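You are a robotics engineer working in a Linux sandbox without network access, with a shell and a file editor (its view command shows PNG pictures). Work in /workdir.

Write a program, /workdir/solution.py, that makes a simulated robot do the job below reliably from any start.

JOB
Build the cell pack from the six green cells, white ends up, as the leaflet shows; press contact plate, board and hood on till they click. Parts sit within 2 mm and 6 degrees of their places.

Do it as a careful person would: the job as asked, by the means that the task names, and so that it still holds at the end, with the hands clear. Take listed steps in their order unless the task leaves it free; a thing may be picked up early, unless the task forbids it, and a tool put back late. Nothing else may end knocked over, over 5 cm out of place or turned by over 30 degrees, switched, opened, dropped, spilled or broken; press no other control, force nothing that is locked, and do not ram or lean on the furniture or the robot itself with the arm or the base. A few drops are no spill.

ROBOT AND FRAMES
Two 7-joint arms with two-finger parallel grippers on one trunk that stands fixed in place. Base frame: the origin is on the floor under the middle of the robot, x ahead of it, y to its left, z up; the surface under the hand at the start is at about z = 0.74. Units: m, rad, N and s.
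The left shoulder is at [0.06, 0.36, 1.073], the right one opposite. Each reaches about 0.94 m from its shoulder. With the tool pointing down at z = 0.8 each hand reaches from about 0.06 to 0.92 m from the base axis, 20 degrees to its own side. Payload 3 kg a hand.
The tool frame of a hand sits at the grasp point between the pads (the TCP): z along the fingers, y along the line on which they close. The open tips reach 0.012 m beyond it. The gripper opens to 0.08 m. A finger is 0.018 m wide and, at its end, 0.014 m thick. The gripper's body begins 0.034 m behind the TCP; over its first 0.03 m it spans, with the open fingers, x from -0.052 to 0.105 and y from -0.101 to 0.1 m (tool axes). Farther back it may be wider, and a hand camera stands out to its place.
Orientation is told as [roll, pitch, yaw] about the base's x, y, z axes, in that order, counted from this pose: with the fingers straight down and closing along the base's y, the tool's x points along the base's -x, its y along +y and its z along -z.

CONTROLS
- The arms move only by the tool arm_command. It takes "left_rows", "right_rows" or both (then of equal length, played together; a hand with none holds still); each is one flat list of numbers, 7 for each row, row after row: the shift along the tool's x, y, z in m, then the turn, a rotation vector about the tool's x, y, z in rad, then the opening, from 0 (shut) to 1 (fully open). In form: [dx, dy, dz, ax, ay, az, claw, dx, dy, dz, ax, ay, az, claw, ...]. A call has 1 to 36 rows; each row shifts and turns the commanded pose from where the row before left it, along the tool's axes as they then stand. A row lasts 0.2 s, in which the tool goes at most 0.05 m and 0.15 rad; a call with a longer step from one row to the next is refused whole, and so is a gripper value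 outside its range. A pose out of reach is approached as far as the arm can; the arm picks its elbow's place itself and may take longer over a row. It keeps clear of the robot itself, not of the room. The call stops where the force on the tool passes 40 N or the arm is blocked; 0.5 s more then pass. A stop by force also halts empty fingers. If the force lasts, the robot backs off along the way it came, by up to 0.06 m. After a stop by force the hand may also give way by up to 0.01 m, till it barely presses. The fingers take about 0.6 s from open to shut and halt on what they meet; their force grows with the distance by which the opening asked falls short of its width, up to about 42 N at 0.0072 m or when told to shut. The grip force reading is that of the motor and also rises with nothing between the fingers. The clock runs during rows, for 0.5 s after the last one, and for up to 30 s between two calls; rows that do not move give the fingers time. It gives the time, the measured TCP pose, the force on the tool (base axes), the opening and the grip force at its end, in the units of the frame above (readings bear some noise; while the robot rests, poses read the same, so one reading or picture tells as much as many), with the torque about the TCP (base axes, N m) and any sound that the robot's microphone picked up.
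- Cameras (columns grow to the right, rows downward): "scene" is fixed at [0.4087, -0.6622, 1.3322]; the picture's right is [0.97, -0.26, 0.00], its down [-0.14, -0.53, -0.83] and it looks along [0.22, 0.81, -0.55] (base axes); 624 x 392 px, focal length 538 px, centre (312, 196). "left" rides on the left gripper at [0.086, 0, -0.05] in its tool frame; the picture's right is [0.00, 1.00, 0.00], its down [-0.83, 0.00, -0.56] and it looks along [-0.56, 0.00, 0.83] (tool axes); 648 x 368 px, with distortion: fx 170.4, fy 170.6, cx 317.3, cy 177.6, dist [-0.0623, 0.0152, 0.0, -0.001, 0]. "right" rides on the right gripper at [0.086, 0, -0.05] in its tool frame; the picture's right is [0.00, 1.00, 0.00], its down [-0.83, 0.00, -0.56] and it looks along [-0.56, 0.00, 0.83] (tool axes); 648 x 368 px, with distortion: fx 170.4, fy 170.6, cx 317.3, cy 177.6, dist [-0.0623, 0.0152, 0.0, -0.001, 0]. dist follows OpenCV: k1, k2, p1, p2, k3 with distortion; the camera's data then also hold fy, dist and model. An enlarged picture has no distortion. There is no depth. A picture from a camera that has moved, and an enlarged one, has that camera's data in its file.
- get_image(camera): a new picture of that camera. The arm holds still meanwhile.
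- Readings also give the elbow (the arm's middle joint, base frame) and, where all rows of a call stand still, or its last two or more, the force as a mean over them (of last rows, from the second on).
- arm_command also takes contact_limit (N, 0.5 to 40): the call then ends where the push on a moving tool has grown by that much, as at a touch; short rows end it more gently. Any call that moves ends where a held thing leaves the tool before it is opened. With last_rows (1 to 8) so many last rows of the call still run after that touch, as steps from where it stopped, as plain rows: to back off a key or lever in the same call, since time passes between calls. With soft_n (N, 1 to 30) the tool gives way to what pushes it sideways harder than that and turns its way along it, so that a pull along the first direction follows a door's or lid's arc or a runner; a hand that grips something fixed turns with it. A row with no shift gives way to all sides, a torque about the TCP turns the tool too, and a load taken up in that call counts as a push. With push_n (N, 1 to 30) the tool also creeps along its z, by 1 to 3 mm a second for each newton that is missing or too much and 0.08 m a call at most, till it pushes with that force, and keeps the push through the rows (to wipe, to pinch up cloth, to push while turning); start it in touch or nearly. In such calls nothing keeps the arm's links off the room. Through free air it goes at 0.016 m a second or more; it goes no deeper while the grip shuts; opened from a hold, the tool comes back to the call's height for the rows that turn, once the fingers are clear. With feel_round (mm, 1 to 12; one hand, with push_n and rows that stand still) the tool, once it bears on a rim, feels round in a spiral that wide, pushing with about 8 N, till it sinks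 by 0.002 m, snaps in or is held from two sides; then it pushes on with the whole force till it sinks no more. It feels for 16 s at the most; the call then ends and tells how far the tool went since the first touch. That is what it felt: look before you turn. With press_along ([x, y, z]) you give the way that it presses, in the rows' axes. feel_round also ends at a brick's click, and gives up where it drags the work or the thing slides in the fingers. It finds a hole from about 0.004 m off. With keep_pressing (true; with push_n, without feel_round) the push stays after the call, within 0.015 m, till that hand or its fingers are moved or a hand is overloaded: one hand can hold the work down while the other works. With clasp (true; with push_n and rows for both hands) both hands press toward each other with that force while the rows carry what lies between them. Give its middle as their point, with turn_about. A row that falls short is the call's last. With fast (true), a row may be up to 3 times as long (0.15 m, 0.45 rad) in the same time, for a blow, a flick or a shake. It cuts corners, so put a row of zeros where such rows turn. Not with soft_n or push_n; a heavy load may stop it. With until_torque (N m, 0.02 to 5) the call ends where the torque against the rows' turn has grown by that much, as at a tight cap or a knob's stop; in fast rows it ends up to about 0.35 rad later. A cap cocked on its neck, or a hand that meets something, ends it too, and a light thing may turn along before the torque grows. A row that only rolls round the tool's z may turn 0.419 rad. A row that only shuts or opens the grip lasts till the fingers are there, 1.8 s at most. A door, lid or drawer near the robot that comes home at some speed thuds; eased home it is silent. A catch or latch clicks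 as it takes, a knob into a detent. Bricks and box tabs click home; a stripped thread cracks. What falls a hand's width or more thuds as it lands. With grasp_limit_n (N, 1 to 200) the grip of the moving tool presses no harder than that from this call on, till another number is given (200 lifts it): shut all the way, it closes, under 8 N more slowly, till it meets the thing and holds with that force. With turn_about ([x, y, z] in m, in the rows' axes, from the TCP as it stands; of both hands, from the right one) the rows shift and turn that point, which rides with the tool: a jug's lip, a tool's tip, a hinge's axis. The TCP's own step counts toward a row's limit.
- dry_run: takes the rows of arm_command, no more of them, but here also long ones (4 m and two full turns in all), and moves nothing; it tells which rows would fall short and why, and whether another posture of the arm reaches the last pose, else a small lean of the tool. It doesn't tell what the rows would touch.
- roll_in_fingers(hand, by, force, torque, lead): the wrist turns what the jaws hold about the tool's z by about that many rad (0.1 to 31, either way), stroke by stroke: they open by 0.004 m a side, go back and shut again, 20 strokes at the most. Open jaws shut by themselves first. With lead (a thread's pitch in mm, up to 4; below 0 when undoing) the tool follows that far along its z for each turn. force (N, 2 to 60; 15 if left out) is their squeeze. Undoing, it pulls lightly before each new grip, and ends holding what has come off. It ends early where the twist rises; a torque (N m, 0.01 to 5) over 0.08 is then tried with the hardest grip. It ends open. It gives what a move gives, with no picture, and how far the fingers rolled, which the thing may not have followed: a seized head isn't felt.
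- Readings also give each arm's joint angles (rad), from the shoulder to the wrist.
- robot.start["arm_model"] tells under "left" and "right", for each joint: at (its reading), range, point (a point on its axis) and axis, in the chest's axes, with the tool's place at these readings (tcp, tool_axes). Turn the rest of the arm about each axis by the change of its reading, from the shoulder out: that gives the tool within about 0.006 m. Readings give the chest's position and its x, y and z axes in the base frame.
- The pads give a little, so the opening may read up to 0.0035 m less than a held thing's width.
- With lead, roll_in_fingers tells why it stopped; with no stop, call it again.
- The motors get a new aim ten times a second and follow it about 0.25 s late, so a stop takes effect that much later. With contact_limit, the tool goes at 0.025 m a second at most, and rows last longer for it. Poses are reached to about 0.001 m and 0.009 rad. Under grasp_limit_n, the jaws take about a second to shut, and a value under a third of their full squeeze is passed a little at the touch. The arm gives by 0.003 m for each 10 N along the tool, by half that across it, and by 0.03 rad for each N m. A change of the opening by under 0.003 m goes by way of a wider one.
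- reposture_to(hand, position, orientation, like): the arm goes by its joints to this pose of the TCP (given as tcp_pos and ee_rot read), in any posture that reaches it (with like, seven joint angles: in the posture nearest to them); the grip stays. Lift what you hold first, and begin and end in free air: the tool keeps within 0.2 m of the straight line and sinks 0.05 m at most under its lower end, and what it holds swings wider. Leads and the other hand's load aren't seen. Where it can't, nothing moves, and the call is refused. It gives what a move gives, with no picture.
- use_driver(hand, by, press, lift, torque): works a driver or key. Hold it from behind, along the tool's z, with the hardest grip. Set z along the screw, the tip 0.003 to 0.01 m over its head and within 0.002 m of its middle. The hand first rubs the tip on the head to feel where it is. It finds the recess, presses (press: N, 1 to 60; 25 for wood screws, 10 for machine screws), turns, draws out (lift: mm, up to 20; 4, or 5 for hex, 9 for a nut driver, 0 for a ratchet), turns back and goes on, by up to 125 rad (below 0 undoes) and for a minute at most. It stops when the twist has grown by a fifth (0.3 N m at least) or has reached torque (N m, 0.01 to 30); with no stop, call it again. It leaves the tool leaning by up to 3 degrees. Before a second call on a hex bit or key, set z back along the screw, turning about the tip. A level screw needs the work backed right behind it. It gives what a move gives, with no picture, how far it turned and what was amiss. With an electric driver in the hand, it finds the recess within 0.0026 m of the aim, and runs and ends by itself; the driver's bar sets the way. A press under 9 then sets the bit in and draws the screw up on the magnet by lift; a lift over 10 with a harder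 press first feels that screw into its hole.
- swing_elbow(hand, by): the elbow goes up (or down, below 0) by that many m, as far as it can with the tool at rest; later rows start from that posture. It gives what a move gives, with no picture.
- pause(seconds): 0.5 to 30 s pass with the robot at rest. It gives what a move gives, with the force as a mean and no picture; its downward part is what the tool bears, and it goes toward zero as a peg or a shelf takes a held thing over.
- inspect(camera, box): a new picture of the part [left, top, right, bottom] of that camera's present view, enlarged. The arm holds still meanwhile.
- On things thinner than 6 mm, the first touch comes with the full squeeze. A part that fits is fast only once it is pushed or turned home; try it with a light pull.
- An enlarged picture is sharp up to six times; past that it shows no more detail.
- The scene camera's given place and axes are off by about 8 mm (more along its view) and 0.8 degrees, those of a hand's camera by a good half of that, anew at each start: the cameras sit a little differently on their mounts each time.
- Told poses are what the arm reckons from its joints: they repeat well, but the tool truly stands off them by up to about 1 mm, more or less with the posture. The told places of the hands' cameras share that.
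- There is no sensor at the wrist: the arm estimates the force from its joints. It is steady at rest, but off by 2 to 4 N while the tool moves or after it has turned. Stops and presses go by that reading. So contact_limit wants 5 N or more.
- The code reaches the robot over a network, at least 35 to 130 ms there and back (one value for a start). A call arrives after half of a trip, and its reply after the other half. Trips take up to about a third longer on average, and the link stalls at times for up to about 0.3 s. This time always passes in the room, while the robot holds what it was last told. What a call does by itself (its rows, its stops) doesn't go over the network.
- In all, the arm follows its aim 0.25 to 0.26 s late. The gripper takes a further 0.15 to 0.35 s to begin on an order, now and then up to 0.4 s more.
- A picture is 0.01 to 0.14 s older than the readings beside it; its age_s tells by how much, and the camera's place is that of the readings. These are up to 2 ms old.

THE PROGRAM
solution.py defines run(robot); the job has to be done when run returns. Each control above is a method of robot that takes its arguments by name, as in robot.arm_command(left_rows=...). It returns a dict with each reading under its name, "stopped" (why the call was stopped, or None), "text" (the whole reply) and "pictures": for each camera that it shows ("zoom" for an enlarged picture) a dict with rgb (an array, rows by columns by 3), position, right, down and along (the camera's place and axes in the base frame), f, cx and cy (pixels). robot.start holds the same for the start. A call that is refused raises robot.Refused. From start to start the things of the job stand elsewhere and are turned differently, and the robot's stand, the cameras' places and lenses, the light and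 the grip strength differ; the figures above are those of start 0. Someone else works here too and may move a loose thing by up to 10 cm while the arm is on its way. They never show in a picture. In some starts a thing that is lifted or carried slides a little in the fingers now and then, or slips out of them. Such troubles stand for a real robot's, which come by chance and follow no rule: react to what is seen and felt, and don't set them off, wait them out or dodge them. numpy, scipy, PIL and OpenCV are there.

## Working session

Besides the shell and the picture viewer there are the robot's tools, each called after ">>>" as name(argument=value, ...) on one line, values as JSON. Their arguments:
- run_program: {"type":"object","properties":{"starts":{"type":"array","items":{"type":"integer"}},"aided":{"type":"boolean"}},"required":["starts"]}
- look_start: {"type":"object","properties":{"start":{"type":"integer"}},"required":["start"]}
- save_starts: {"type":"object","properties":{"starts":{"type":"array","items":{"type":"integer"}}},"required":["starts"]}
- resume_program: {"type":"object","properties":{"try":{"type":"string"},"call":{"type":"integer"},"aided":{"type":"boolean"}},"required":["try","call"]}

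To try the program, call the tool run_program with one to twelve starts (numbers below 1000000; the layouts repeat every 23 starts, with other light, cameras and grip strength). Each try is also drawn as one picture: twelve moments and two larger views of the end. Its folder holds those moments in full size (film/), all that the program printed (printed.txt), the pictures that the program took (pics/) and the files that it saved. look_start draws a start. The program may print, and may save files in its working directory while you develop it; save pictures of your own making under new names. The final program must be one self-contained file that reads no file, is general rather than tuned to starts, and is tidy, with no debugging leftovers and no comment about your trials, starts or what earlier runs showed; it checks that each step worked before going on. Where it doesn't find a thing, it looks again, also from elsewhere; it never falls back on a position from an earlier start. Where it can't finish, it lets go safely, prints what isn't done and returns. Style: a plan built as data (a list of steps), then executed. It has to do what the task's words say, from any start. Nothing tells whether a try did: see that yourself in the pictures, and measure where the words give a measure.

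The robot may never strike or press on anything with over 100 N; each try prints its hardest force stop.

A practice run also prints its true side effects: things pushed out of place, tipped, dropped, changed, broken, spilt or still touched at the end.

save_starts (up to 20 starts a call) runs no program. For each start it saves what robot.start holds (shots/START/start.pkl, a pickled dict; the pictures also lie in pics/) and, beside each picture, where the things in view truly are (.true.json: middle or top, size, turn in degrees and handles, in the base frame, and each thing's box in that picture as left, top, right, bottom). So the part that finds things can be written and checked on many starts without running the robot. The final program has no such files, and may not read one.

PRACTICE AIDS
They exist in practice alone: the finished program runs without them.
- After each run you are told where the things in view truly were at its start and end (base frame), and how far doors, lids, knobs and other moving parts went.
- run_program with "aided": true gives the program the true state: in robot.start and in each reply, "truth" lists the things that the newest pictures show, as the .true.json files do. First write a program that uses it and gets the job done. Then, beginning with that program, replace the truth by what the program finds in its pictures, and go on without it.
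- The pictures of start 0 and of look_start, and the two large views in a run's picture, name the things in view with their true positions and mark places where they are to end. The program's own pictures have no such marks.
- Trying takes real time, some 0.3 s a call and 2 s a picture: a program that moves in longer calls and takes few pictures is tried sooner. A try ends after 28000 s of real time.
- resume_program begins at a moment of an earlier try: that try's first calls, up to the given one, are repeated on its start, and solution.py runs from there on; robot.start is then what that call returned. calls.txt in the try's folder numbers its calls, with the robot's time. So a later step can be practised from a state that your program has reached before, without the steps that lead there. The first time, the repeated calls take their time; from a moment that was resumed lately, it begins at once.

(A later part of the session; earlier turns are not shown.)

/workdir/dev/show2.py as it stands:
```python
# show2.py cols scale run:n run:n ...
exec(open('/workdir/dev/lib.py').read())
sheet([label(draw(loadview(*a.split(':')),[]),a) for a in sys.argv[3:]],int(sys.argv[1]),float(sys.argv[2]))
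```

```bash
cd /workdir && awk '/^INJECT board/{f=1} f' runs/022_start1/log.txt | grep -B4 '^examine\|^sight\|^plan' | cut -c1-170 | head -18; echo; awk '/^STEP press the hood on 0/{f=1} f' runs/022_start43/log.txt | grep -v 'look f' | grep '^[a-zA-Z]\|left the tool\|heard' | cut -c1-190 | head -60
```

```text
  #381 558.9 l n10 [492.7  58.7 859.5] [0.005, 0.001, 0.026] E [ 234  313 1346] F [0.1, -0.5, -1.0] w 0.08 0.1  
  #382 look f=1013
  #383 562.0 l n12 [507.   81.9 859.7] [0.0, 0.003, -1.194] E [ 246  341 1341] F [0.5, -0.6, 1.0] w 0.08 0.1  
  #384 look f=785
examine board [517.1 61.0 740.0] yaw 95.8 tilt 0.0 -> [517.1 60.4 740.0] yaw 95.6 tilt 0.0 0.97
plan board left 5 45 from [517.1 60.4 758.6] yaw 5.6 tilt 12.0 to [619.0 -20.2 758.6] yaw -0.0 tilt 12.0 cost 0.47 gap 7.9
  #385 564.0 l n2 [506.9  82.1 905.1] [-0.002, 0.003, -1.194] E [ 215  343 1360] F [0.9, 0.8, -0.4] w 0.058 0.2  
  #386 565.8 repost left [0.323, 0.194, 0.23, 2.304, -0.073, 0.651, -0.585] [ 0.33  0.19  0.22  2.3  -0.07  0.65 -0.59] None
  #387 569.2 l n14 [517.8  60.9 801.1] [0.0, 0.209, 0.101] E [ 262  254 1307] F [0.9, -0.4, -2.0] w 0.058 0.1  
  #388 look f=935
sight board [517.1 60.4 740.0] yaw 95.6 tilt 0.0 d [0. 0.] 0.00 0.0
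--
  #404 590.7 l n9 [494.   59.3 860.1] [0.002, -0.003, 0.037] E [ 202  268 1352] F [0.9, 0.0, -1.3] w 0.08 0.1  
  #405 look f=1013
  #406 593.9 l n12 [508.8  82.8 860.4] [0.002, 0.0, -1.19] E [ 214  287 1352] F [0.2, 0.3, 0.2] w 0.08 0.0  
  #407 look f=795
examine board [517.1 60.9 740.0] yaw 95.8 tilt 0.0 -> [517.5 60.4 740.0] yaw 95.5 tilt 0.0 0.97
plan board left 5 45 from [517.5 60.4 758.6] yaw 5.5 tilt 12.0 to [619.0 -20.2 758.6] yaw -0.0 tilt 12.0 cost 0.47 gap 8.0

STEP press the hood on 0
plan hood right 58 49.9 from [702.0 -292.6 810.0] yaw 74.0 tilt 0.0 to [480.4 -1.1 908.1] yaw 89.1 tilt 0.0 cost 0.30 gap 30.0
size [482.1 -2.6 740.0] yaw -90.9 tilt 0.0 d [ 1.77 -1.49 -0.02] 0.97
sight hood [704.2 -293.4 740.0] yaw 73.9 tilt 0.0 d [ 2.16 -0.81] -0.10 0.84
  #439 663.5 r n34 [510.9  63.2 911.8] [-0.002, -0.005, 1.531] E [ 235 -255 1328] F [-0.4, -1.2, 0.2] w 0.0 20.8  stopped in row 34 (right hand): the held thing left the tool
TROUBLE the right hand stopped: the held thing left the tool
STEP press the hood on 1
found hood [435.7 115.9 764.9] yaw 50.9 tilt 90.0 0.94
examine hood [435.7 115.9 764.9] yaw 50.9 tilt 90.0 -> [434.5 117.0 764.9] yaw 51.1 tilt 90.0 0.96
plan hood left 58 49.9 from [671.2 74.6 775.6] yaw 30.0 tilt 40.0 to [643.1 58.4 812.6] yaw 30.0 tilt 50.0 cost 1.60 gap 27.2
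plan hood left 46 71.3 from [660.8 68.6 764.9] yaw 30.0 tilt 40.0 to [643.1 58.4 800.6] yaw 30.0 tilt 50.0 cost 1.62 gap 28.5
plan hood left 46 71.3 from [454.3 101.0 764.9] yaw -38.9 tilt 0.0 to [630.4 51.0 764.9] yaw 30.0 tilt 0.0 cost 0.80 gap 15.2
sight hood [435.1 116.9 764.9] yaw 50.8 tilt 90.0 d [ 0.62 -0.17] -0.27 0.97
  #466 712.1 l n26 [534.7 118.7 802.2] [-0.005, 0.0, -0.541] E [ 266  305 1321] F [0.5, -0.3, 0.5] w 0.0 21.2  stopped in row 15 (left hand): the held thing left the tool
TROUBLE the left hand stopped: the held thing left the tool
STEP press the hood on 2
found hood [222.2 -27.5 740.0] yaw 49.2 tilt 0.0 0.68
plan hood right 58 49.9 from [222.2 -27.5 810.0] yaw 49.2 tilt 0.0 to [482.1 -2.6 908.0] yaw 89.1 tilt 0.0 cost 0.07 gap 30.0
size [482.2 -2.5 740.1] yaw -90.8 tilt 0.0 d [0.05 0.13 0.09] 0.97
sight hood [216.4 -29.9 740.0] yaw 53.7 tilt 0.0 d [-5.84 -2.43] 4.47 0.38
TROUBLE the hood is not where it was
STEP press the hood on 3
found hood [497.2 112.7 764.9] yaw 58.4 tilt 90.0 0.91
examine hood [497.2 112.7 764.9] yaw 58.4 tilt 90.0 -> [496.1 113.7 764.9] yaw 58.5 tilt 90.0 0.95
plan hood left 58 71.3 from [558.0 75.8 764.9] yaw -31.5 tilt 40.0 to [643.1 -21.6 812.6] yaw -60.0 tilt 50.0 cost 1.68 gap 10.9
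sight hood [496.5 113.7 764.9] yaw 58.4 tilt 90.0 d [ 0.37 -0.01] -0.07 1.0
held hood [-55.8 0.0 -46.5] yaw 90.0 tilt 50.2 -> [-55.1 0.3 -46.7] yaw 89.7 tilt 50.2 0.87
plan hood left 58 49.9 from [643.8 -21.0 810.0] yaw 30.0 tilt 0.0 to [482.2 -2.5 908.1] yaw -90.8 tilt 0.0 cost 0.04 gap 30.0
size [480.8 -1.2 740.3] yaw -90.7 tilt 0.0 d [-1.44  1.28  0.21] 0.96
sight hood [643.4 -20.2 740.0] yaw 30.1 tilt 0.0 d [-0.43  0.83] 0.08 0.74
  #539 834.1 l n33 [483.9 -78.  909.3] [0.003, -0.003, -1.562] E [ 230  253 1331] F [-0.9, 2.1, 0.9] w 0.0 21.0  stopped in row 32 (left hand): the held thing left the tool
TROUBLE the left hand stopped: the held thing left the tool
STEP press the hood on 4
found hood [378.7 -135.3 764.9] yaw 101.6 tilt 90.0 0.93
examine hood [378.7 -135.3 764.9] yaw 101.6 tilt 90.0 -> [379.7 -135.8 764.9] yaw 101.3 tilt 90.0 0.98
plan hood left 46 49.9 from [643.1 -21.6 801.0] yaw 30.0 tilt 40.0 to [617.8 58.4 780.2] yaw -0.0 tilt 50.0 cost 2.31 gap 30.0
plan hood left 46 71.3 from [660.8 -11.4 764.9] yaw 30.0 tilt 40.0 to [643.1 -21.6 800.6] yaw 30.0 tilt 50.0 cost 1.93 gap 30.0
plan hood right 46 71.3 from [433.7 -124.9 764.9] yaw 11.3 tilt 0.0 to [655.9 -14.2 764.9] yaw 30.0 tilt 0.0 cost 0.47 gap 20.1
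sight hood [379.4 -136.0 764.9] yaw 101.5 tilt 90.0 d [-0.34 -0.28] 0.16 1.0
held hood [-55.1 0.1 0.6] yaw 89.9 tilt 90.4 -> [-55.2 0.1 0.6] yaw 89.9 tilt 90.3 0.94
examine hood [610.4 -40.8 764.9] yaw 120.0 tilt 90.0 -> [610.4 -41.0 764.9] yaw 119.9 tilt 90.0 0.96
plan hood left 46 49.9 from [643.1 -21.6 801.0] yaw 30.0 tilt 40.0 to [617.8 58.4 780.2] yaw -0.0 tilt 50.0 cost 2.31 gap 30.0
plan hood left 46 71.3 from [660.8 -11.4 764.9] yaw 30.0 tilt 40.0 to [643.1 -21.6 800.6] yaw 30.0 tilt 50.0 cost 1.93 gap 30.0
plan hood right 46 71.3 from [658.1 -13.6 764.9] yaw 29.9 tilt 0.0 to [655.9 -14.2 764.9] yaw 30.0 tilt 0.0 cost 0.49 gap 29.4
sight hood [610.2 -41.0 764.9] yaw 119.9 tilt 90.0 d [-0.19  0.01] 0.02 1.0
held hood [-54.8 0.1 0.2] yaw 89.6 tilt 90.0 -> [-54.5 0.0 -0.3] yaw 89.5 tilt 90.2 0.97
examine hood [607.5 -41.1 764.9] yaw 120.0 tilt 90.0 -> [607.7 -41.1 764.9] yaw 119.9 tilt 90.0 0.97
plan hood left 46 71.3 from [660.2 -10.9 764.9] yaw 29.9 tilt 40.0 to [643.1 -21.6 800.6] yaw 30.0 tilt 50.0 cost 1.93 gap 30.0
sight hood [606.7 -39.8 764.9] yaw 119.9 tilt 90.0 d [-0.95  1.34] -0.00 1.0
held hood [-47.0 0.0 -38.5] yaw 89.8 tilt 50.0 -> [-47.1 -0.1 -39.0] yaw 89.9 tilt 50.3 0.84
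plan hood left 58 49.9 from [643.3 -20.7 810.0] yaw -60.0 tilt 0.0 to [480.8 -1.2 908.3] yaw -90.7 tilt 0.0 cost 0.08 gap 30.0
size [480.4 -0.7 740.0] yaw -90.8 tilt 0.0 d [-0.31  0.45 -0.4 ] 0.91
sight hood [643.0 -21.1 740.0] yaw 120.1 tilt 0.0 d [-0.3 -0.4] 0.06 0.99
held hood [0.4 -0.2 -70.2] yaw 179.8 tilt 0.3 -> [1.2 -0.4 -70.7] yaw 179.7 tilt 0.5 0.96
sight pack [480.5 -1.7 740.0] yaw -90.7 tilt 0.0 d [ 0.08 -0.94] 0.06 1.0
  #630 980.3 l n27 [480.7  -0.9 816.4] [0.005, -0.001, -1.573] E [ 245  253 1320] F [-2.0, 1.1, 3.5] w 0.0498 26.7 {'contact_limit': 6} heard: snap
DOWN [ 0.13 -0.88  2.04] short -2.0
PUSH 10 816.4 1
size [481.4 0.2 739.3] yaw -90.7 tilt 0.0 d [ 0.91  1.9  -0.61] 0.86
REL hood [1.9 -0.9 0.9] yaw 0.4 tilt 0.3 0.96 True
```

```bash
cd /workdir && awk '/^REL hood/{f=1} f' runs/022_start43/log.txt | cut -c1-190 | head -24; python dev/show2.py 2 0.8 22_1:388 22_1:384 $(awk '/#630 /{f=1} f' runs/022_start43/log.txt | grep look | head -4 | sed 's/  #\([0-9]*\).*/22_43:\1/')
```

```text
REL hood [1.9 -0.9 0.9] yaw 0.4 tilt 0.3 0.96 True
  #641 997.0 l n1 [467.7  21.1 905.5] [0.0, 0.0, -1.321] E [ 197  302 1364] F [0.4, -0.3, 0.1] w 0.0237 0.0  
  #642 998.4 repost left [0.422, 0.206, 0.267, 2.29, -0.086, 0.656, -0.569] [ 0.43  0.21  0.26  2.29 -0.09  0.66 -0.57] None
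  #643 1001.4 l n12 [481.3  -1.4 868.6] [0.0, -0.004, -0.005] E [ 204  250 1345] F [1.5, -1.6, -0.8] w 0.0237 0.0  
  #644 1002.5 l n3 [481.2  -1.7 843.4] [0.0, -0.004, -0.007] E [ 216  241 1334] F [-1.5, -1.4, -0.9] w 0.0237 0.1  
  #645 1003.8 l n4 [481.5  -2.1 838.6] [0.0, -0.004, -0.007] E [ 218  239 1332] F [1.9, 0.3, 0.0] w 0.0237 0.0 {'contact_limit': 6} stopped in row 4 (left hand): touch
  #646 1006.0 l n8 [482.   -2.4 838.4] [0.002, -0.004, -0.007] E [ 219  239 1331] F [-1.7, 2.8, 11.7] w 0.0238 0.6 {'push_n': 10} 
PUSH 10 838.4 0
  #647 1008.1 l n8 [482.4  -2.6 838.3] [0.0, -0.005, -0.007] E [ 219  239 1331] F [-1.0, 1.6, 18.3] w 0.0238 0.3 {'push_n': 18} 
PUSH 18 838.3 0
  #648 1010.3 l n8 [483.1  -3.1 838.3] [0.0, -0.005, -0.007] E [ 219  238 1331] F [-2.5, 3.1, 25.3] w 0.0238 0.2 {'push_n': 26} 
PUSH 26 838.3 0
  #649 1011.9 l n5 [482.   -2.1 838.4] [0.0, -0.004, -0.007] E [ 218  239 1332] F [1.5, -1.3, 2.2] w 0.0237 0.4 {'push_n': 2} 
  #650 1012.8 l n2 [481.5  -1.6 866.7] [0.0, -0.005, -0.007] E [ 205  249 1344] F [2.3, 0.6, -0.9] w 0.0237 0.0  
  #651 1014.4 l n1 [481.4  -1.8 903.2] [-0.002, -0.007, -0.005] E [ 188  261 1357] F [2.0, -0.6, -0.7] w 0.0795 0.0  
  #652 1015.6 repost left [0.293, 0.286, 0.417, 2.192, -0.185, 0.696, 0.834] [ 0.27  0.29  0.44  2.19 -0.19  0.69  0.84] None
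  #653 1016.8 l n3 [455.6  -3.6 867.4] [-0.002, -0.002, -0.098] E [ 213  275 1349] F [2.2, -1.2, 0.2] w 0.0795 0.0  
  #654 look f=552
  #655 1019.9 l n12 [469.1  23.3 867.6] [-0.002, -0.005, -1.318] E [ 224  299 1349] F [1.6, 1.3, 1.6] w 0.0795 0.1  
  #656 look f=456
size [483.1 -0.6 739.0] yaw -91.7 tilt 0.0 d [ 1.62 -0.82 -0.31] 0.46
REL hood [1.9 -1.1 1.3] yaw 1.5 tilt 0.2 0.96 True
  #657 1021.7 l n1 [468.9  23.3 904.6] [0.002, -0.003, -1.319] E [ 198  304 1364] F [0.4, 1.8, 2.2] w 0.0243 0.1  
  #658 1023.1 repost left [0.408, 0.206, 0.278, 2.29, -0.093, 0.656, -0.562] [ 0.43  0.2   0.26  2.29 -0.09  0.66 -0.57] None
```

View /workdir/dev/v.png

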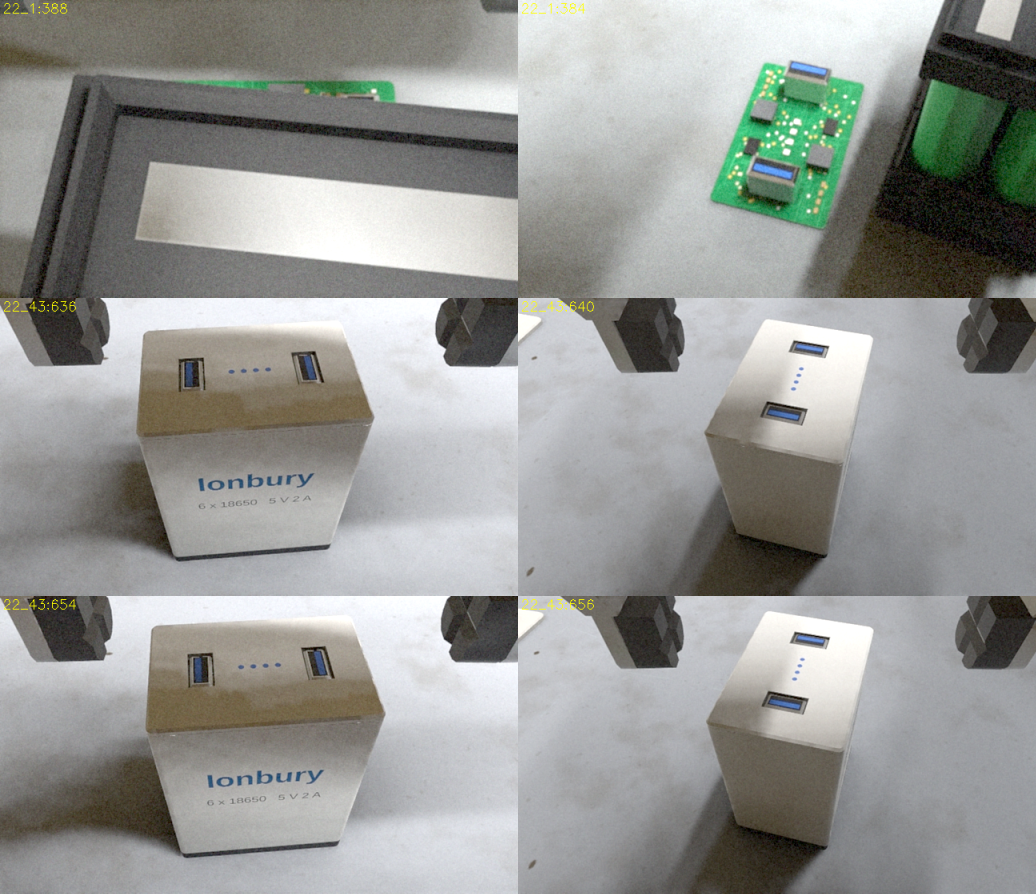

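```bash
cd /workdir && wc -l src/*.py && cat src/10_base.py src/15_shapes.py src/20_arm.py
```

```text
  106 src/10_base.py
  183 src/15_shapes.py
  196 src/20_arm.py
  273 src/30_vision.py
  227 src/40_find.py
   87 src/50_room.py
  166 src/60_look.py
  353 src/70_carry.py
  274 src/80_build.py
 1865 total
"""Builds the cell pack: six cells into the tray, then contact plate, board and hood."""
import contextlib
import functools
import itertools
import math
import re
from dataclasses import dataclass, field

import cv2
import numpy as np
from scipy.optimize import least_squares
from scipy.spatial import ConvexHull, cKDTree
from scipy.spatial.transform import Rotation

MM = 0.001
X, Y, Z = np.eye(3)
TOOL_DOWN = np.diag([-1.0, 1.0, -1.0])


class Trouble(Exception):
    """A step went wrong in a way that a new look and another try may mend."""


# ---------------------------------------------------------------- poses (4 x 4 matrices)

def turn(vector):
    return cv2.Rodrigues(np.asarray(vector, float))[0]


def turn_vector(matrix):
    return Rotation.from_matrix(matrix).as_rotvec()


def pose(place=(0, 0, 0), axes=np.eye(3)):
    out = np.eye(4)
    out[:3, :3], out[:3, 3] = axes, place
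    return out


def inverse(p):
    return pose(-p[:3, :3].T @ p[:3, 3], p[:3, :3].T)


def apply(p, points):
    return np.asarray(points, float) @ p[:3, :3].T + p[:3, 3]


def shifted(p, by):
    return pose(p[:3, 3] + by, p[:3, :3])


def at_height(p, z):
    return shifted(p, (z - p[2, 3]) * Z)


def turned(where, degrees):
    return [where @ pose(axes=turn(math.radians(angle) * Z)) for angle in degrees]


def unit(v):
    return v / np.maximum(np.linalg.norm(v, axis=-1, keepdims=True), 1e-12)


def wrap(angle, period=2 * math.pi):
    return (angle + period / 2) % period - period / 2


def heading(angle):
    return np.array([math.cos(angle), math.sin(angle), 0.0])


def lean_and_yaw(axes):
    """Splits a rotation into a turn about the vertical and a lean (level rotation vector) after it."""
    lean = unit(np.cross(Z, axes[:, 2])) * math.acos(np.clip(axes[2, 2], -1, 1))
    level = turn(-lean) @ axes
    return lean, math.atan2(level[1, 0], level[0, 0])


def tilt_of(p):
    return math.acos(np.clip(p[2, 2], -1, 1))


def yaw_of(p):
    return lean_and_yaw(p[:3, :3])[1]


def apart(a, b):
    return float(np.linalg.norm(a[:3, 3] - b[:3, 3]))


def close(a, b, distance, angle):
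    return apart(a, b) < distance and np.linalg.norm(turn_vector(a[:3, :3].T @ b[:3, :3])) < angle


def tool_axes(yaw, pitch=0.0):
    """The camera faces along yaw; with a positive pitch it looks more steeply down."""
    return turn(yaw * Z) @ turn(pitch * Y) @ TOOL_DOWN


def tool_tilt(hand):
    return math.acos(np.clip(-hand[2, 2], -1, 1))


def way_out(hand):
    """Upward, as nearly as the flats of the fingers allow."""
    return unit(Z - hand[2, 1] * hand[:3, 1])


# ---------------------------------------------------------------- shapes (sizes are given in mm)

# How the inside of an edge differs from its outside: weights on red, green and blue,
# and last the weight of a step in brightness either way.
LIGHT = np.array([0.33, 0.34, 0.33, 0])
DARK = -LIGHT
LIGHT_OR_DARK = np.array([0, 0, 0, 1.0])
GREEN = np.array([-0.65, 1.0, -0.35, 0])
BLUE = np.array([-0.8, -0.2, 1.0, 0])
RED = np.array([1.0, -0.8, -0.2, 0])
TAN = np.array([1.0, 0.0, -1.0, 0])
CREAM = LIGHT_OR_DARK + TAN


def rectangle(half_x, half_y, z, x=0.0, y=0.0):
    return np.array([[x - half_x, y - half_y, z], [x + half_x, y - half_y, z],
                     [x + half_x, y + half_y, z], [x - half_x, y + half_y, z]]) * MM


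def circle(radius, z, x=0.0, y=0.0, corners=36):
    angle = np.arange(corners) * 2 * math.pi / corners
    return np.c_[x + radius * np.cos(angle), y + radius * np.sin(angle), np.full(corners, z)] * MM


def rounded(half_x, half_y, z, radius):
    ring = circle(radius, z, corners=12) @ turn(math.pi / 12 * Z)
    return ring + np.sign(ring) * [half_x - 0.966 * radius, half_y - 0.966 * radius, 0] * MM


def spaced(a, b, gap):
    count = max(1, round(np.linalg.norm(b - a) / gap))
    return a + np.outer((np.arange(count) + 0.5) / count, b - a)


class Solid:
    """A convex body round some outlines; look tells how it stands out from what is behind it."""

    def __init__(self, *outlines, look=None):
        self.corners, self.look = np.vstack(outlines), look
        self.hull = ConvexHull(self.corners)
        planes = np.unique(self.hull.equations.round(6), axis=0)
        self.normals, self.offsets = planes[:, :3], planes[:, 3]

    def edges(self):
        for face, others in enumerate(self.hull.neighbors):
            for k, other in enumerate(others):
                one, two = self.hull.equations[[face, other], :3]
                if other > face and one @ two < 0.9999:
                    yield *self.corners[np.delete(self.hull.simplices[face], k)], one, two

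    def distance(self, points):
        return (points @ self.normals.T + self.offsets).max(axis=1)

    def crossing(self, eye, points, grown=0.0):
        """Where the rays from the eye enter the body, in parts of the way to the points; inf for a miss."""
        start = self.normals @ eye + self.offsets - grown
        rate = (points - eye) @ self.normals.T
        share = -start / np.where(np.abs(rate) < 1e-12, 1e-12, rate)
        enter = np.where(rate < 0, share, 0).max(axis=1)
        leave = np.where(rate >= 0, share, np.inf).min(axis=1)
        return np.where(enter < leave, enter, np.inf)

    def surface(self, gap):
        points = [self.corners]
        for a, b, c in self.corners[self.hull.simplices]:
            count = math.ceil(max(np.linalg.norm([b - a, c - a], axis=1)) / gap)
            u, v = np.mgrid[:count + 1, :count + 1].reshape(2, -1) / count
            points.append((a + np.outer(u, b - a) + np.outer(v, c - a))[u + v <= 1.0001])
        points = np.vstack(points)
        return points[np.unique(np.round(points / gap), axis=0, return_index=True)[1]]


def block(half_x, half_y, low, high, x=0.0, y=0.0, look=None):
    return Solid(rectangle(half_x, half_y, low, x, y), rectangle(half_x, half_y, high, x, y), look=look)


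def rod(radius, low, high, x=0.0, bevel=1.0, corners=36, look=None):
    rings = ((radius - bevel, low), (radius, low + bevel), (radius, high - bevel), (radius - bevel, high))
    return Solid(*(circle(r, z, x, corners=corners) for r, z in rings), look=look)


class Shape:
    """A thing as solids and as marks on its faces. Its origin is the middle of its foot, x its long axis."""

    def __init__(self, name, solids, marks=(), gap=2 * MM):
        self.name, self.solids, self.marks = name, solids, marks
        self.corners = np.vstack([solid.corners for solid in solids])
        self.half = np.abs(self.corners[:, :2]).max(axis=0)
        self.height = self.corners[:, 2].max()
        self.middle = self.height / 2 * Z
        self.radius = np.linalg.norm(self.corners - self.middle, axis=1).max()
        self.upended = pose(self.height * Z, turn(math.pi * Y))
        self.is_round = abs(self.half[0] - self.half[1]) < 0.1 * MM
        self.cloud = np.vstack([solid.surface(2 * gap) for solid in solids])
        samples = []
        for solid in solids:
            if solid.look is not None:
                for a, b, one, two in solid.edges():
                    samples += [(p, unit(b - a), unit(one + two), one, two, solid.look) for p in spaced(a, b, gap)]
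        outlines = len(samples)
        for outline, look in marks:
            up = unit(np.cross(outline[1] - outline[0], outline[2] - outline[1]))
            for a, b in zip(outline, np.roll(outline, -1, axis=0)):
                samples += [(p, unit(b - a), np.cross(unit(b - a), up), up, up, look) for p in spaced(a, b, gap)]
        self.at, self.way, self.out, self.face_one, self.face_two, self.look = map(np.array, zip(*samples))
        self.is_mark = np.arange(len(samples)) >= outlines

    def shown(self, eye):
        """The edge samples that an eye at this place in the thing's frame sees."""
        sight = unit(eye - self.at)
        one, two = (sight * self.face_one).sum(axis=1), (sight * self.face_two).sum(axis=1)
        index = np.flatnonzero(np.where(self.is_mark, one > 0.2, one * two < 0))
        mark = self.is_mark[index]
        beside = self.at[index] + 0.5 * MM * self.out[index] + 0.2 * MM * self.face_one[index] * mark[:, None]
        nearest = np.min([solid.crossing(eye, beside) for solid in self.solids], axis=0)
        return index[np.where(mark, nearest > 1, np.isinf(nearest))]

    def joined(self, part, seat):
        """This shape with the part on its seat."""
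        solids = [Solid(apply(seat, solid.corners), look=solid.look) for solid in part.solids]
        marks = [(apply(seat, outline), look) for outline, look in part.marks]
        return Shape("pack", [*self.solids, *solids], [*self.marks, *marks])

    def box(self, margin):
        x, y = self.half + margin
        return np.array([[s * x, t * y, z] for s in BOTH for t in BOTH for z in (0, self.height)])


BOTH = (-1, 1)
PITCH = 21.4

CELL = Shape("cell", [rod(9.1, 0, 64.7, look=GREEN)],
             [(circle(7.05, 64.7, corners=24), 0.5 * LIGHT - GREEN), (circle(3.75, 65.15, corners=12), LIGHT_OR_DARK)])
TRAY = Shape("tray", [
    Solid(rounded(35.7, 25, 0, 2), rounded(35.7, 25, 5.7, 2), look=DARK),
    Solid(rectangle(33.4, 22.6, 5.7), rectangle(33.4, 22.6, 22.7), rectangle(32.4, 21.6, 23.8), look=DARK),
    *(rod(3.2, 20, 63.3, x=s * PITCH / 2, corners=16, look=DARK) for s in BOTH)])
PLATE = Shape("contact plate", [
    block(33.3, 22.6, 0.9, 9.5, look=DARK),
    *(block(1, 21.2, 9.5, 12.35, x=s * 29.7, look=DARK) for s in BOTH),
    *(block(30.7, 1, 9.5, 12.35, y=s * 20.2, look=DARK) for s in BOTH)],
    [(rectangle(25.05, 3.56, 9.95, y=s * PITCH / 2), LIGHT) for s in BOTH])
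BOARD = Shape("board", [
    block(27.83, 17.84, 0.2, 1.4, look=GREEN + 0.15 * DARK), *(block(3.5, 7.2, 1.4, 12.8, x=s * 19) for s in BOTH)],
    [*((rectangle(1.05, 5.8, 13, x=s * 19.8), BLUE) for s in BOTH),
     *((rectangle(2.5, 6.1, 13, x=s * 19), DARK) for s in BOTH)])
HOOD = Shape("hood", [
    Solid(rounded(35.65, 24.95, 0, 2), rounded(35.65, 24.95, 79.7, 2), rounded(34.85, 24.15, 80.5, 2), look=CREAM)],
    [(rectangle(4.2, 7.9, 80.5, x=s * 19), DARK) for s in BOTH])

PARTS = (CELL, HOOD, TRAY, BOARD, PLATE)

DEAD_CELL = Shape("dead cell", [rod(9.1, 5, 69.7, corners=12), rod(9.2, 29, 47, bevel=0.1, look=RED)],
                  [(circle(7.05, 69.7, corners=12), LIGHT)], gap=1.5 * MM)
STAND = Shape("cell stand", [block(90, 42, 0, 18.5, look=TAN)], gap=4 * MM)
REST = Shape("board rest", [block(38, 28, 0, 3, look=CREAM), block(20, 10, 3, 13)])
LEAFLET = Shape("leaflet", [Solid(rectangle(96.5, 210, 0), rectangle(1, 210, 265, x=25), look=0.5 * LIGHT + CREAM)],
                gap=8 * MM)
MAT = Shape("mat", [block(370, 390, -1, 0, look=-TAN)], gap=20 * MM)


@dataclass(eq=False)
class Thing:
    shape: Shape
    pose: np.ndarray
    doubted: bool = False

    @property
    def middle(self):
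        return apply(self.pose, self.shape.middle)

    @property
    def cloud(self):
        return apply(self.pose, self.shape.cloud)

    def box(self, margin=10 * MM):
        return apply(self.pose, self.shape.box(margin))

    def distance(self, points):
        local = apply(inverse(self.pose), points)
        return min(solid.distance(local).min() for solid in self.shape.solids)


# ---------------------------------------------------------------- arms

FULL_OPENING = 80 * MM
CAMERA_MOUNT = pose([0.086, 0.0, -0.05], turn(-0.5972 * Y) @ turn(math.pi / 2 * Z))
ELBOW_RADIUS, WRIST_RADIUS = 0.105, 0.075
HANDS_APART = 0.24


class Joints:
    """An arm's chain of joints, to foresee where its elbow and wrist go."""

    def __init__(self, model, chest):
        self.at, self.axes = np.array(model["at"]), unit(np.array(model["axis"]))
        self.points = np.add(model["point"], chest)
        self.tool = pose(np.add(model["tcp"], chest), np.transpose(model["tool_axes"]))
        self.low, self.high = np.transpose(model["range"])
        self.straight = self.at * [0, 1, 0, 1, 0, 1, 0]

    def chain(self, angles):
        """The tool's pose, and each joint's point and axis."""
        moved, points, axes = np.eye(4), [], []
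        for point, axis, angle in zip(self.points, self.axes, angles - self.at):
            points.append(apply(moved, point))
            axes.append(moved[:3, :3] @ axis)
            moved = moved @ pose(point, turn(axis * angle)) @ pose(-point)
        return moved @ self.tool, np.array(points), np.array(axes)

    def follow(self, angles, poses, wall):
        """The angles after the tool has gone through the poses; None if it can't, or if the arm would near the wall."""
        angles = np.array(angles)
        tool, points, axes = self.chain(angles)
        limits = np.maximum(wall - np.array([ELBOW_RADIUS, WRIST_RADIUS]), points[3:5, 1] + 2 * MM)
        for goal in poses:
            for _ in range(12):
                error = np.r_[goal[:3, 3] - tool[:3, 3], np.cross(tool[:3, :3].T, goal[:3, :3].T).sum(axis=0) / 2]
                if np.abs(error).max() < 1.5 * MM:
                    break
                rates = np.c_[np.cross(axes, tool[:3, 3] - points), axes]
                angles += rates @ np.linalg.solve(rates.T @ rates + 1e-4 * np.eye(6), error)
                tool, points, axes = self.chain(angles)
            else:
                return None
            if np.any((angles < self.low) | (angles > self.high)) or np.any(points[3:5, 1] > limits):
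                return None
        return angles


class Arm:
    """One arm with its gripper. It keeps track of the commanded pose, from which rows count."""

    def __init__(self, robot, side):
        self.robot, self.side = robot, side
        self.sign = 1 if side == "left" else -1
        self.joints = Joints(robot.start["arm_model"][side], robot.start["chest position"])
        self.shoulder = self.joints.points[0]
        self.rest = pose([0.38, 0.33 * self.sign, 0.96], tool_axes(-0.4 * self.sign))
        self.lens = robot.start["pictures"][side]
        self.mount = CAMERA_MOUNT
        self.wall = math.inf
        self.clicks = 0
        self.read(robot.start)
        self.aim, self.opening = self.pose, self.width

    def read(self, reply):
        self.stopped = reply.get("stopped")
        axes = Rotation.from_euler("xyz", reply[self.side + "_ee_rot"]).as_matrix() @ TOOL_DOWN
        self.pose = pose(reply[self.side + "_tcp_pos"], axes)
        self.angles = np.array(reply[self.side + "_joint angles"])
        self.width = reply[self.side + "_gripper_width"]
        self.force = np.array(reply[self.side + "_force"])
        heard = " ".join(re.findall(r"heard:(.*)", reply.get("text", "")))
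        self.clicks += len(re.findall(r"snap|click", heard)) - heard.count("pop")

    def bearing(self, place):
        return math.atan2(place[1] - self.shoulder[1], place[0] - self.shoulder[0])

    def lean_and_yaw(self, p):
        """The yaw is unwrapped about the middle of the wrist's range."""
        lean, yaw = lean_and_yaw(p[:3, :3] @ TOOL_DOWN)
        middle = self.bearing(p[:3, 3]) - self.sign * math.pi / 4
        return lean, middle + wrap(yaw - middle)

    def between(self, a, b, step=0.045, swing=0.14):
        """Poses from a (left out) to b; the wrist turns the way that its range allows."""
        (lean_a, yaw_a), (lean_b, yaw_b) = self.lean_and_yaw(a), self.lean_and_yaw(b)
        angle = abs(yaw_b - yaw_a) + np.linalg.norm(lean_b - lean_a)
        count = max(1, math.ceil(apart(a, b) / step), math.ceil(angle / swing))
        return [pose(a[:3, 3] + s * (b[:3, 3] - a[:3, 3]),
                     turn(lean_a + s * (lean_b - lean_a)) @ tool_axes(yaw_a + s * (yaw_b - yaw_a)))
                for s in np.arange(1, count + 1) / count]

    def along(self, waypoints, **pace):
        return [waypoints[0]] + [p for a, b in zip(waypoints, waypoints[1:]) for p in self.between(a, b, **pace)]

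    def stretch(self, p):
        """The wrist's distance from the shoulder."""
        back = p[:3, 3] - 0.207 * p[:3, 2] - self.shoulder
        along = back @ p[:3, 2]
        return math.hypot(along, np.linalg.norm(back - along * p[:3, 2]) - 0.088)

    def reaches(self, p):
        """A quick test by the arm's length, the range of the wrist and the other hand's resting place."""
        twist = self.lean_and_yaw(p)[1] - self.bearing(p[:3, 3]) + self.sign * math.pi / 4
        from_other = np.linalg.norm(apply(p, [0 * Z, -0.12 * Z])[:, :2] - self.rest[:2, 3] * [1, -1], axis=1).min()
        return self.stretch(p) < 0.708 and abs(twist) < 2.65 and from_other > HANDS_APART

    def posture(self, p):
        """The joint angles at this pose for an arm that isn't wound up, or None."""
        start = self.joints.straight
        return self.joints.follow(start, self.between(self.joints.chain(start)[0], p, 0.08, 0.3), self.wall)

    def can_follow(self, waypoints, angles):
        return angles is not None and self.joints.follow(angles, self.along(waypoints, swing=0.2), self.wall) is not None

    def unwind(self):
        """The shoulder's joints creep against each other as the hand goes about; this sets them back, if it can."""
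        like = self.posture(self.aim)
        if like is not None:
            orientation = Rotation.from_matrix(self.aim[:3, :3] @ TOOL_DOWN).as_euler("xyz")
            with contextlib.suppress(self.robot.Refused):
                self.read(self.robot.reposture_to(hand=self.side, position=self.aim[:3, 3].tolist(),
                                                  orientation=orientation.tolist(), like=like.tolist()))
                self.aim = self.pose

    def rows(self, poses):
        flat = []
        for a, b in zip(poses, poses[1:]):
            change = inverse(a) @ b
            flat += [*change[:3, 3], *turn_vector(change[:3, :3]), np.clip(self.opening / FULL_OPENING, 0, 1)]
        return {self.side + "_rows": [float(value) for value in flat]}

    def move(self, *waypoints, step=0.045, swing=0.14, **options):
        """Goes through the waypoints. Returns why the arm stopped early, or None."""
        poses = self.along([self.aim, *waypoints], step=step, swing=swing)
        for first in range(0, len(poses) - 1, 36):
            part = poses[first:first + 37]
            self.read(self.robot.arm_command(**self.rows(part), **options))
            self.aim = part[-1]
            if not self.stopped and "push_n" not in options and not close(self.aim, self.pose, 9 * MM, 0.04):
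                self.stopped = "the arm fell short"
            if self.stopped or "push_n" in options:
                self.aim = self.pose
                break
        return self.stopped

    def go(self, *waypoints, **options):
        """A move that should meet nothing."""
        if self.move(*waypoints, **options):
            raise Trouble(f"the {self.side} hand stopped: {self.stopped.split(';')[0].split(': ')[-1]}")

    def settle(self, goal, point=(0, 0, 0), within=0.35 * MM):
        """Goes to a pose in free air, and on till this point of the tool is over its place. Gives the aim's offset."""
        offset = np.zeros(3)
        self.go(goal, goal, step=0.02)
        for _ in range(3):
            error = (apply(goal, point) - apply(self.pose, point)) * [1, 1, 0.4]
            if np.linalg.norm(error) < within:
                break
            offset += 0.8 * error
            self.go(shifted(goal, offset + 2 * MM * Z), shifted(goal, offset), shifted(goal, offset))
        return offset

    def grip(self, opening, **options):
        self.opening = opening
        self.move(self.aim, **options)
        return self.width

    def look(self, points=None):
        """A picture enlarged on these points, or of the camera's whole field."""
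        limits = np.array(self.lens["rgb"].shape[1::-1])
        box = np.r_[0, 0, limits]
        if points is not None:
            local = apply(inverse(self.pose @ self.mount), points)
            flat = np.clip(local[:, :2] / np.maximum(local[:, 2:], 0.01), -2.2, 2.2)
            square = (flat ** 2).sum(axis=1, keepdims=True)
            k1, k2 = self.lens["dist"][:2]
            pixels = flat * (1 + k1 * square + k2 * square ** 2) * self.lens["f"] + [self.lens["cx"], self.lens["cy"]]
            half = np.minimum(np.maximum(np.ptp(pixels, axis=0) / 2, limits / 12), limits / 2)
            middle = np.clip((pixels.min(axis=0) + pixels.max(axis=0)) / 2, half, limits - half)
            box = np.r_[middle - half, middle + half]
        picture = self.robot.inspect(camera=self.side, box=[round(float(v)) for v in box])["pictures"]["zoom"]
        return View(picture, self.pose @ self.mount, self.pose, self.width)

    def lookouts(self, attempt=0):
        """Poses high over the table; they differ from one attempt to the next."""
        places = {"left": ((0.48, 0.12, 0.1), (0.52, 0.31, -0.1)), "right": ((0.52, 0.0, 0.0), (0.46, -0.2, 0.35))}
        ahead = ((0, 0), (-0.1, 0), (0.12, -0.08), (-0.06, 0.1))[attempt % 4]
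        poses = [pose([x + more, y, 1.1], tool_axes(yaw, -0.08)) for (x, y, yaw), more in zip(places[self.side], ahead)]
        return [p for p in poses if self.posture(p) is not None]

    def overlook(self):
        """Two pictures of the table this side of the fingers: its far part, and all of it."""
        fields = ([[-0.7, -0.47, 1], [0.7, 0.32, 1]], [[-1.4, -1.2, 1], [1.4, 0.32, 1]])
        return [self.look(apply(self.pose @ self.mount, corners)) for corners in fields]
```

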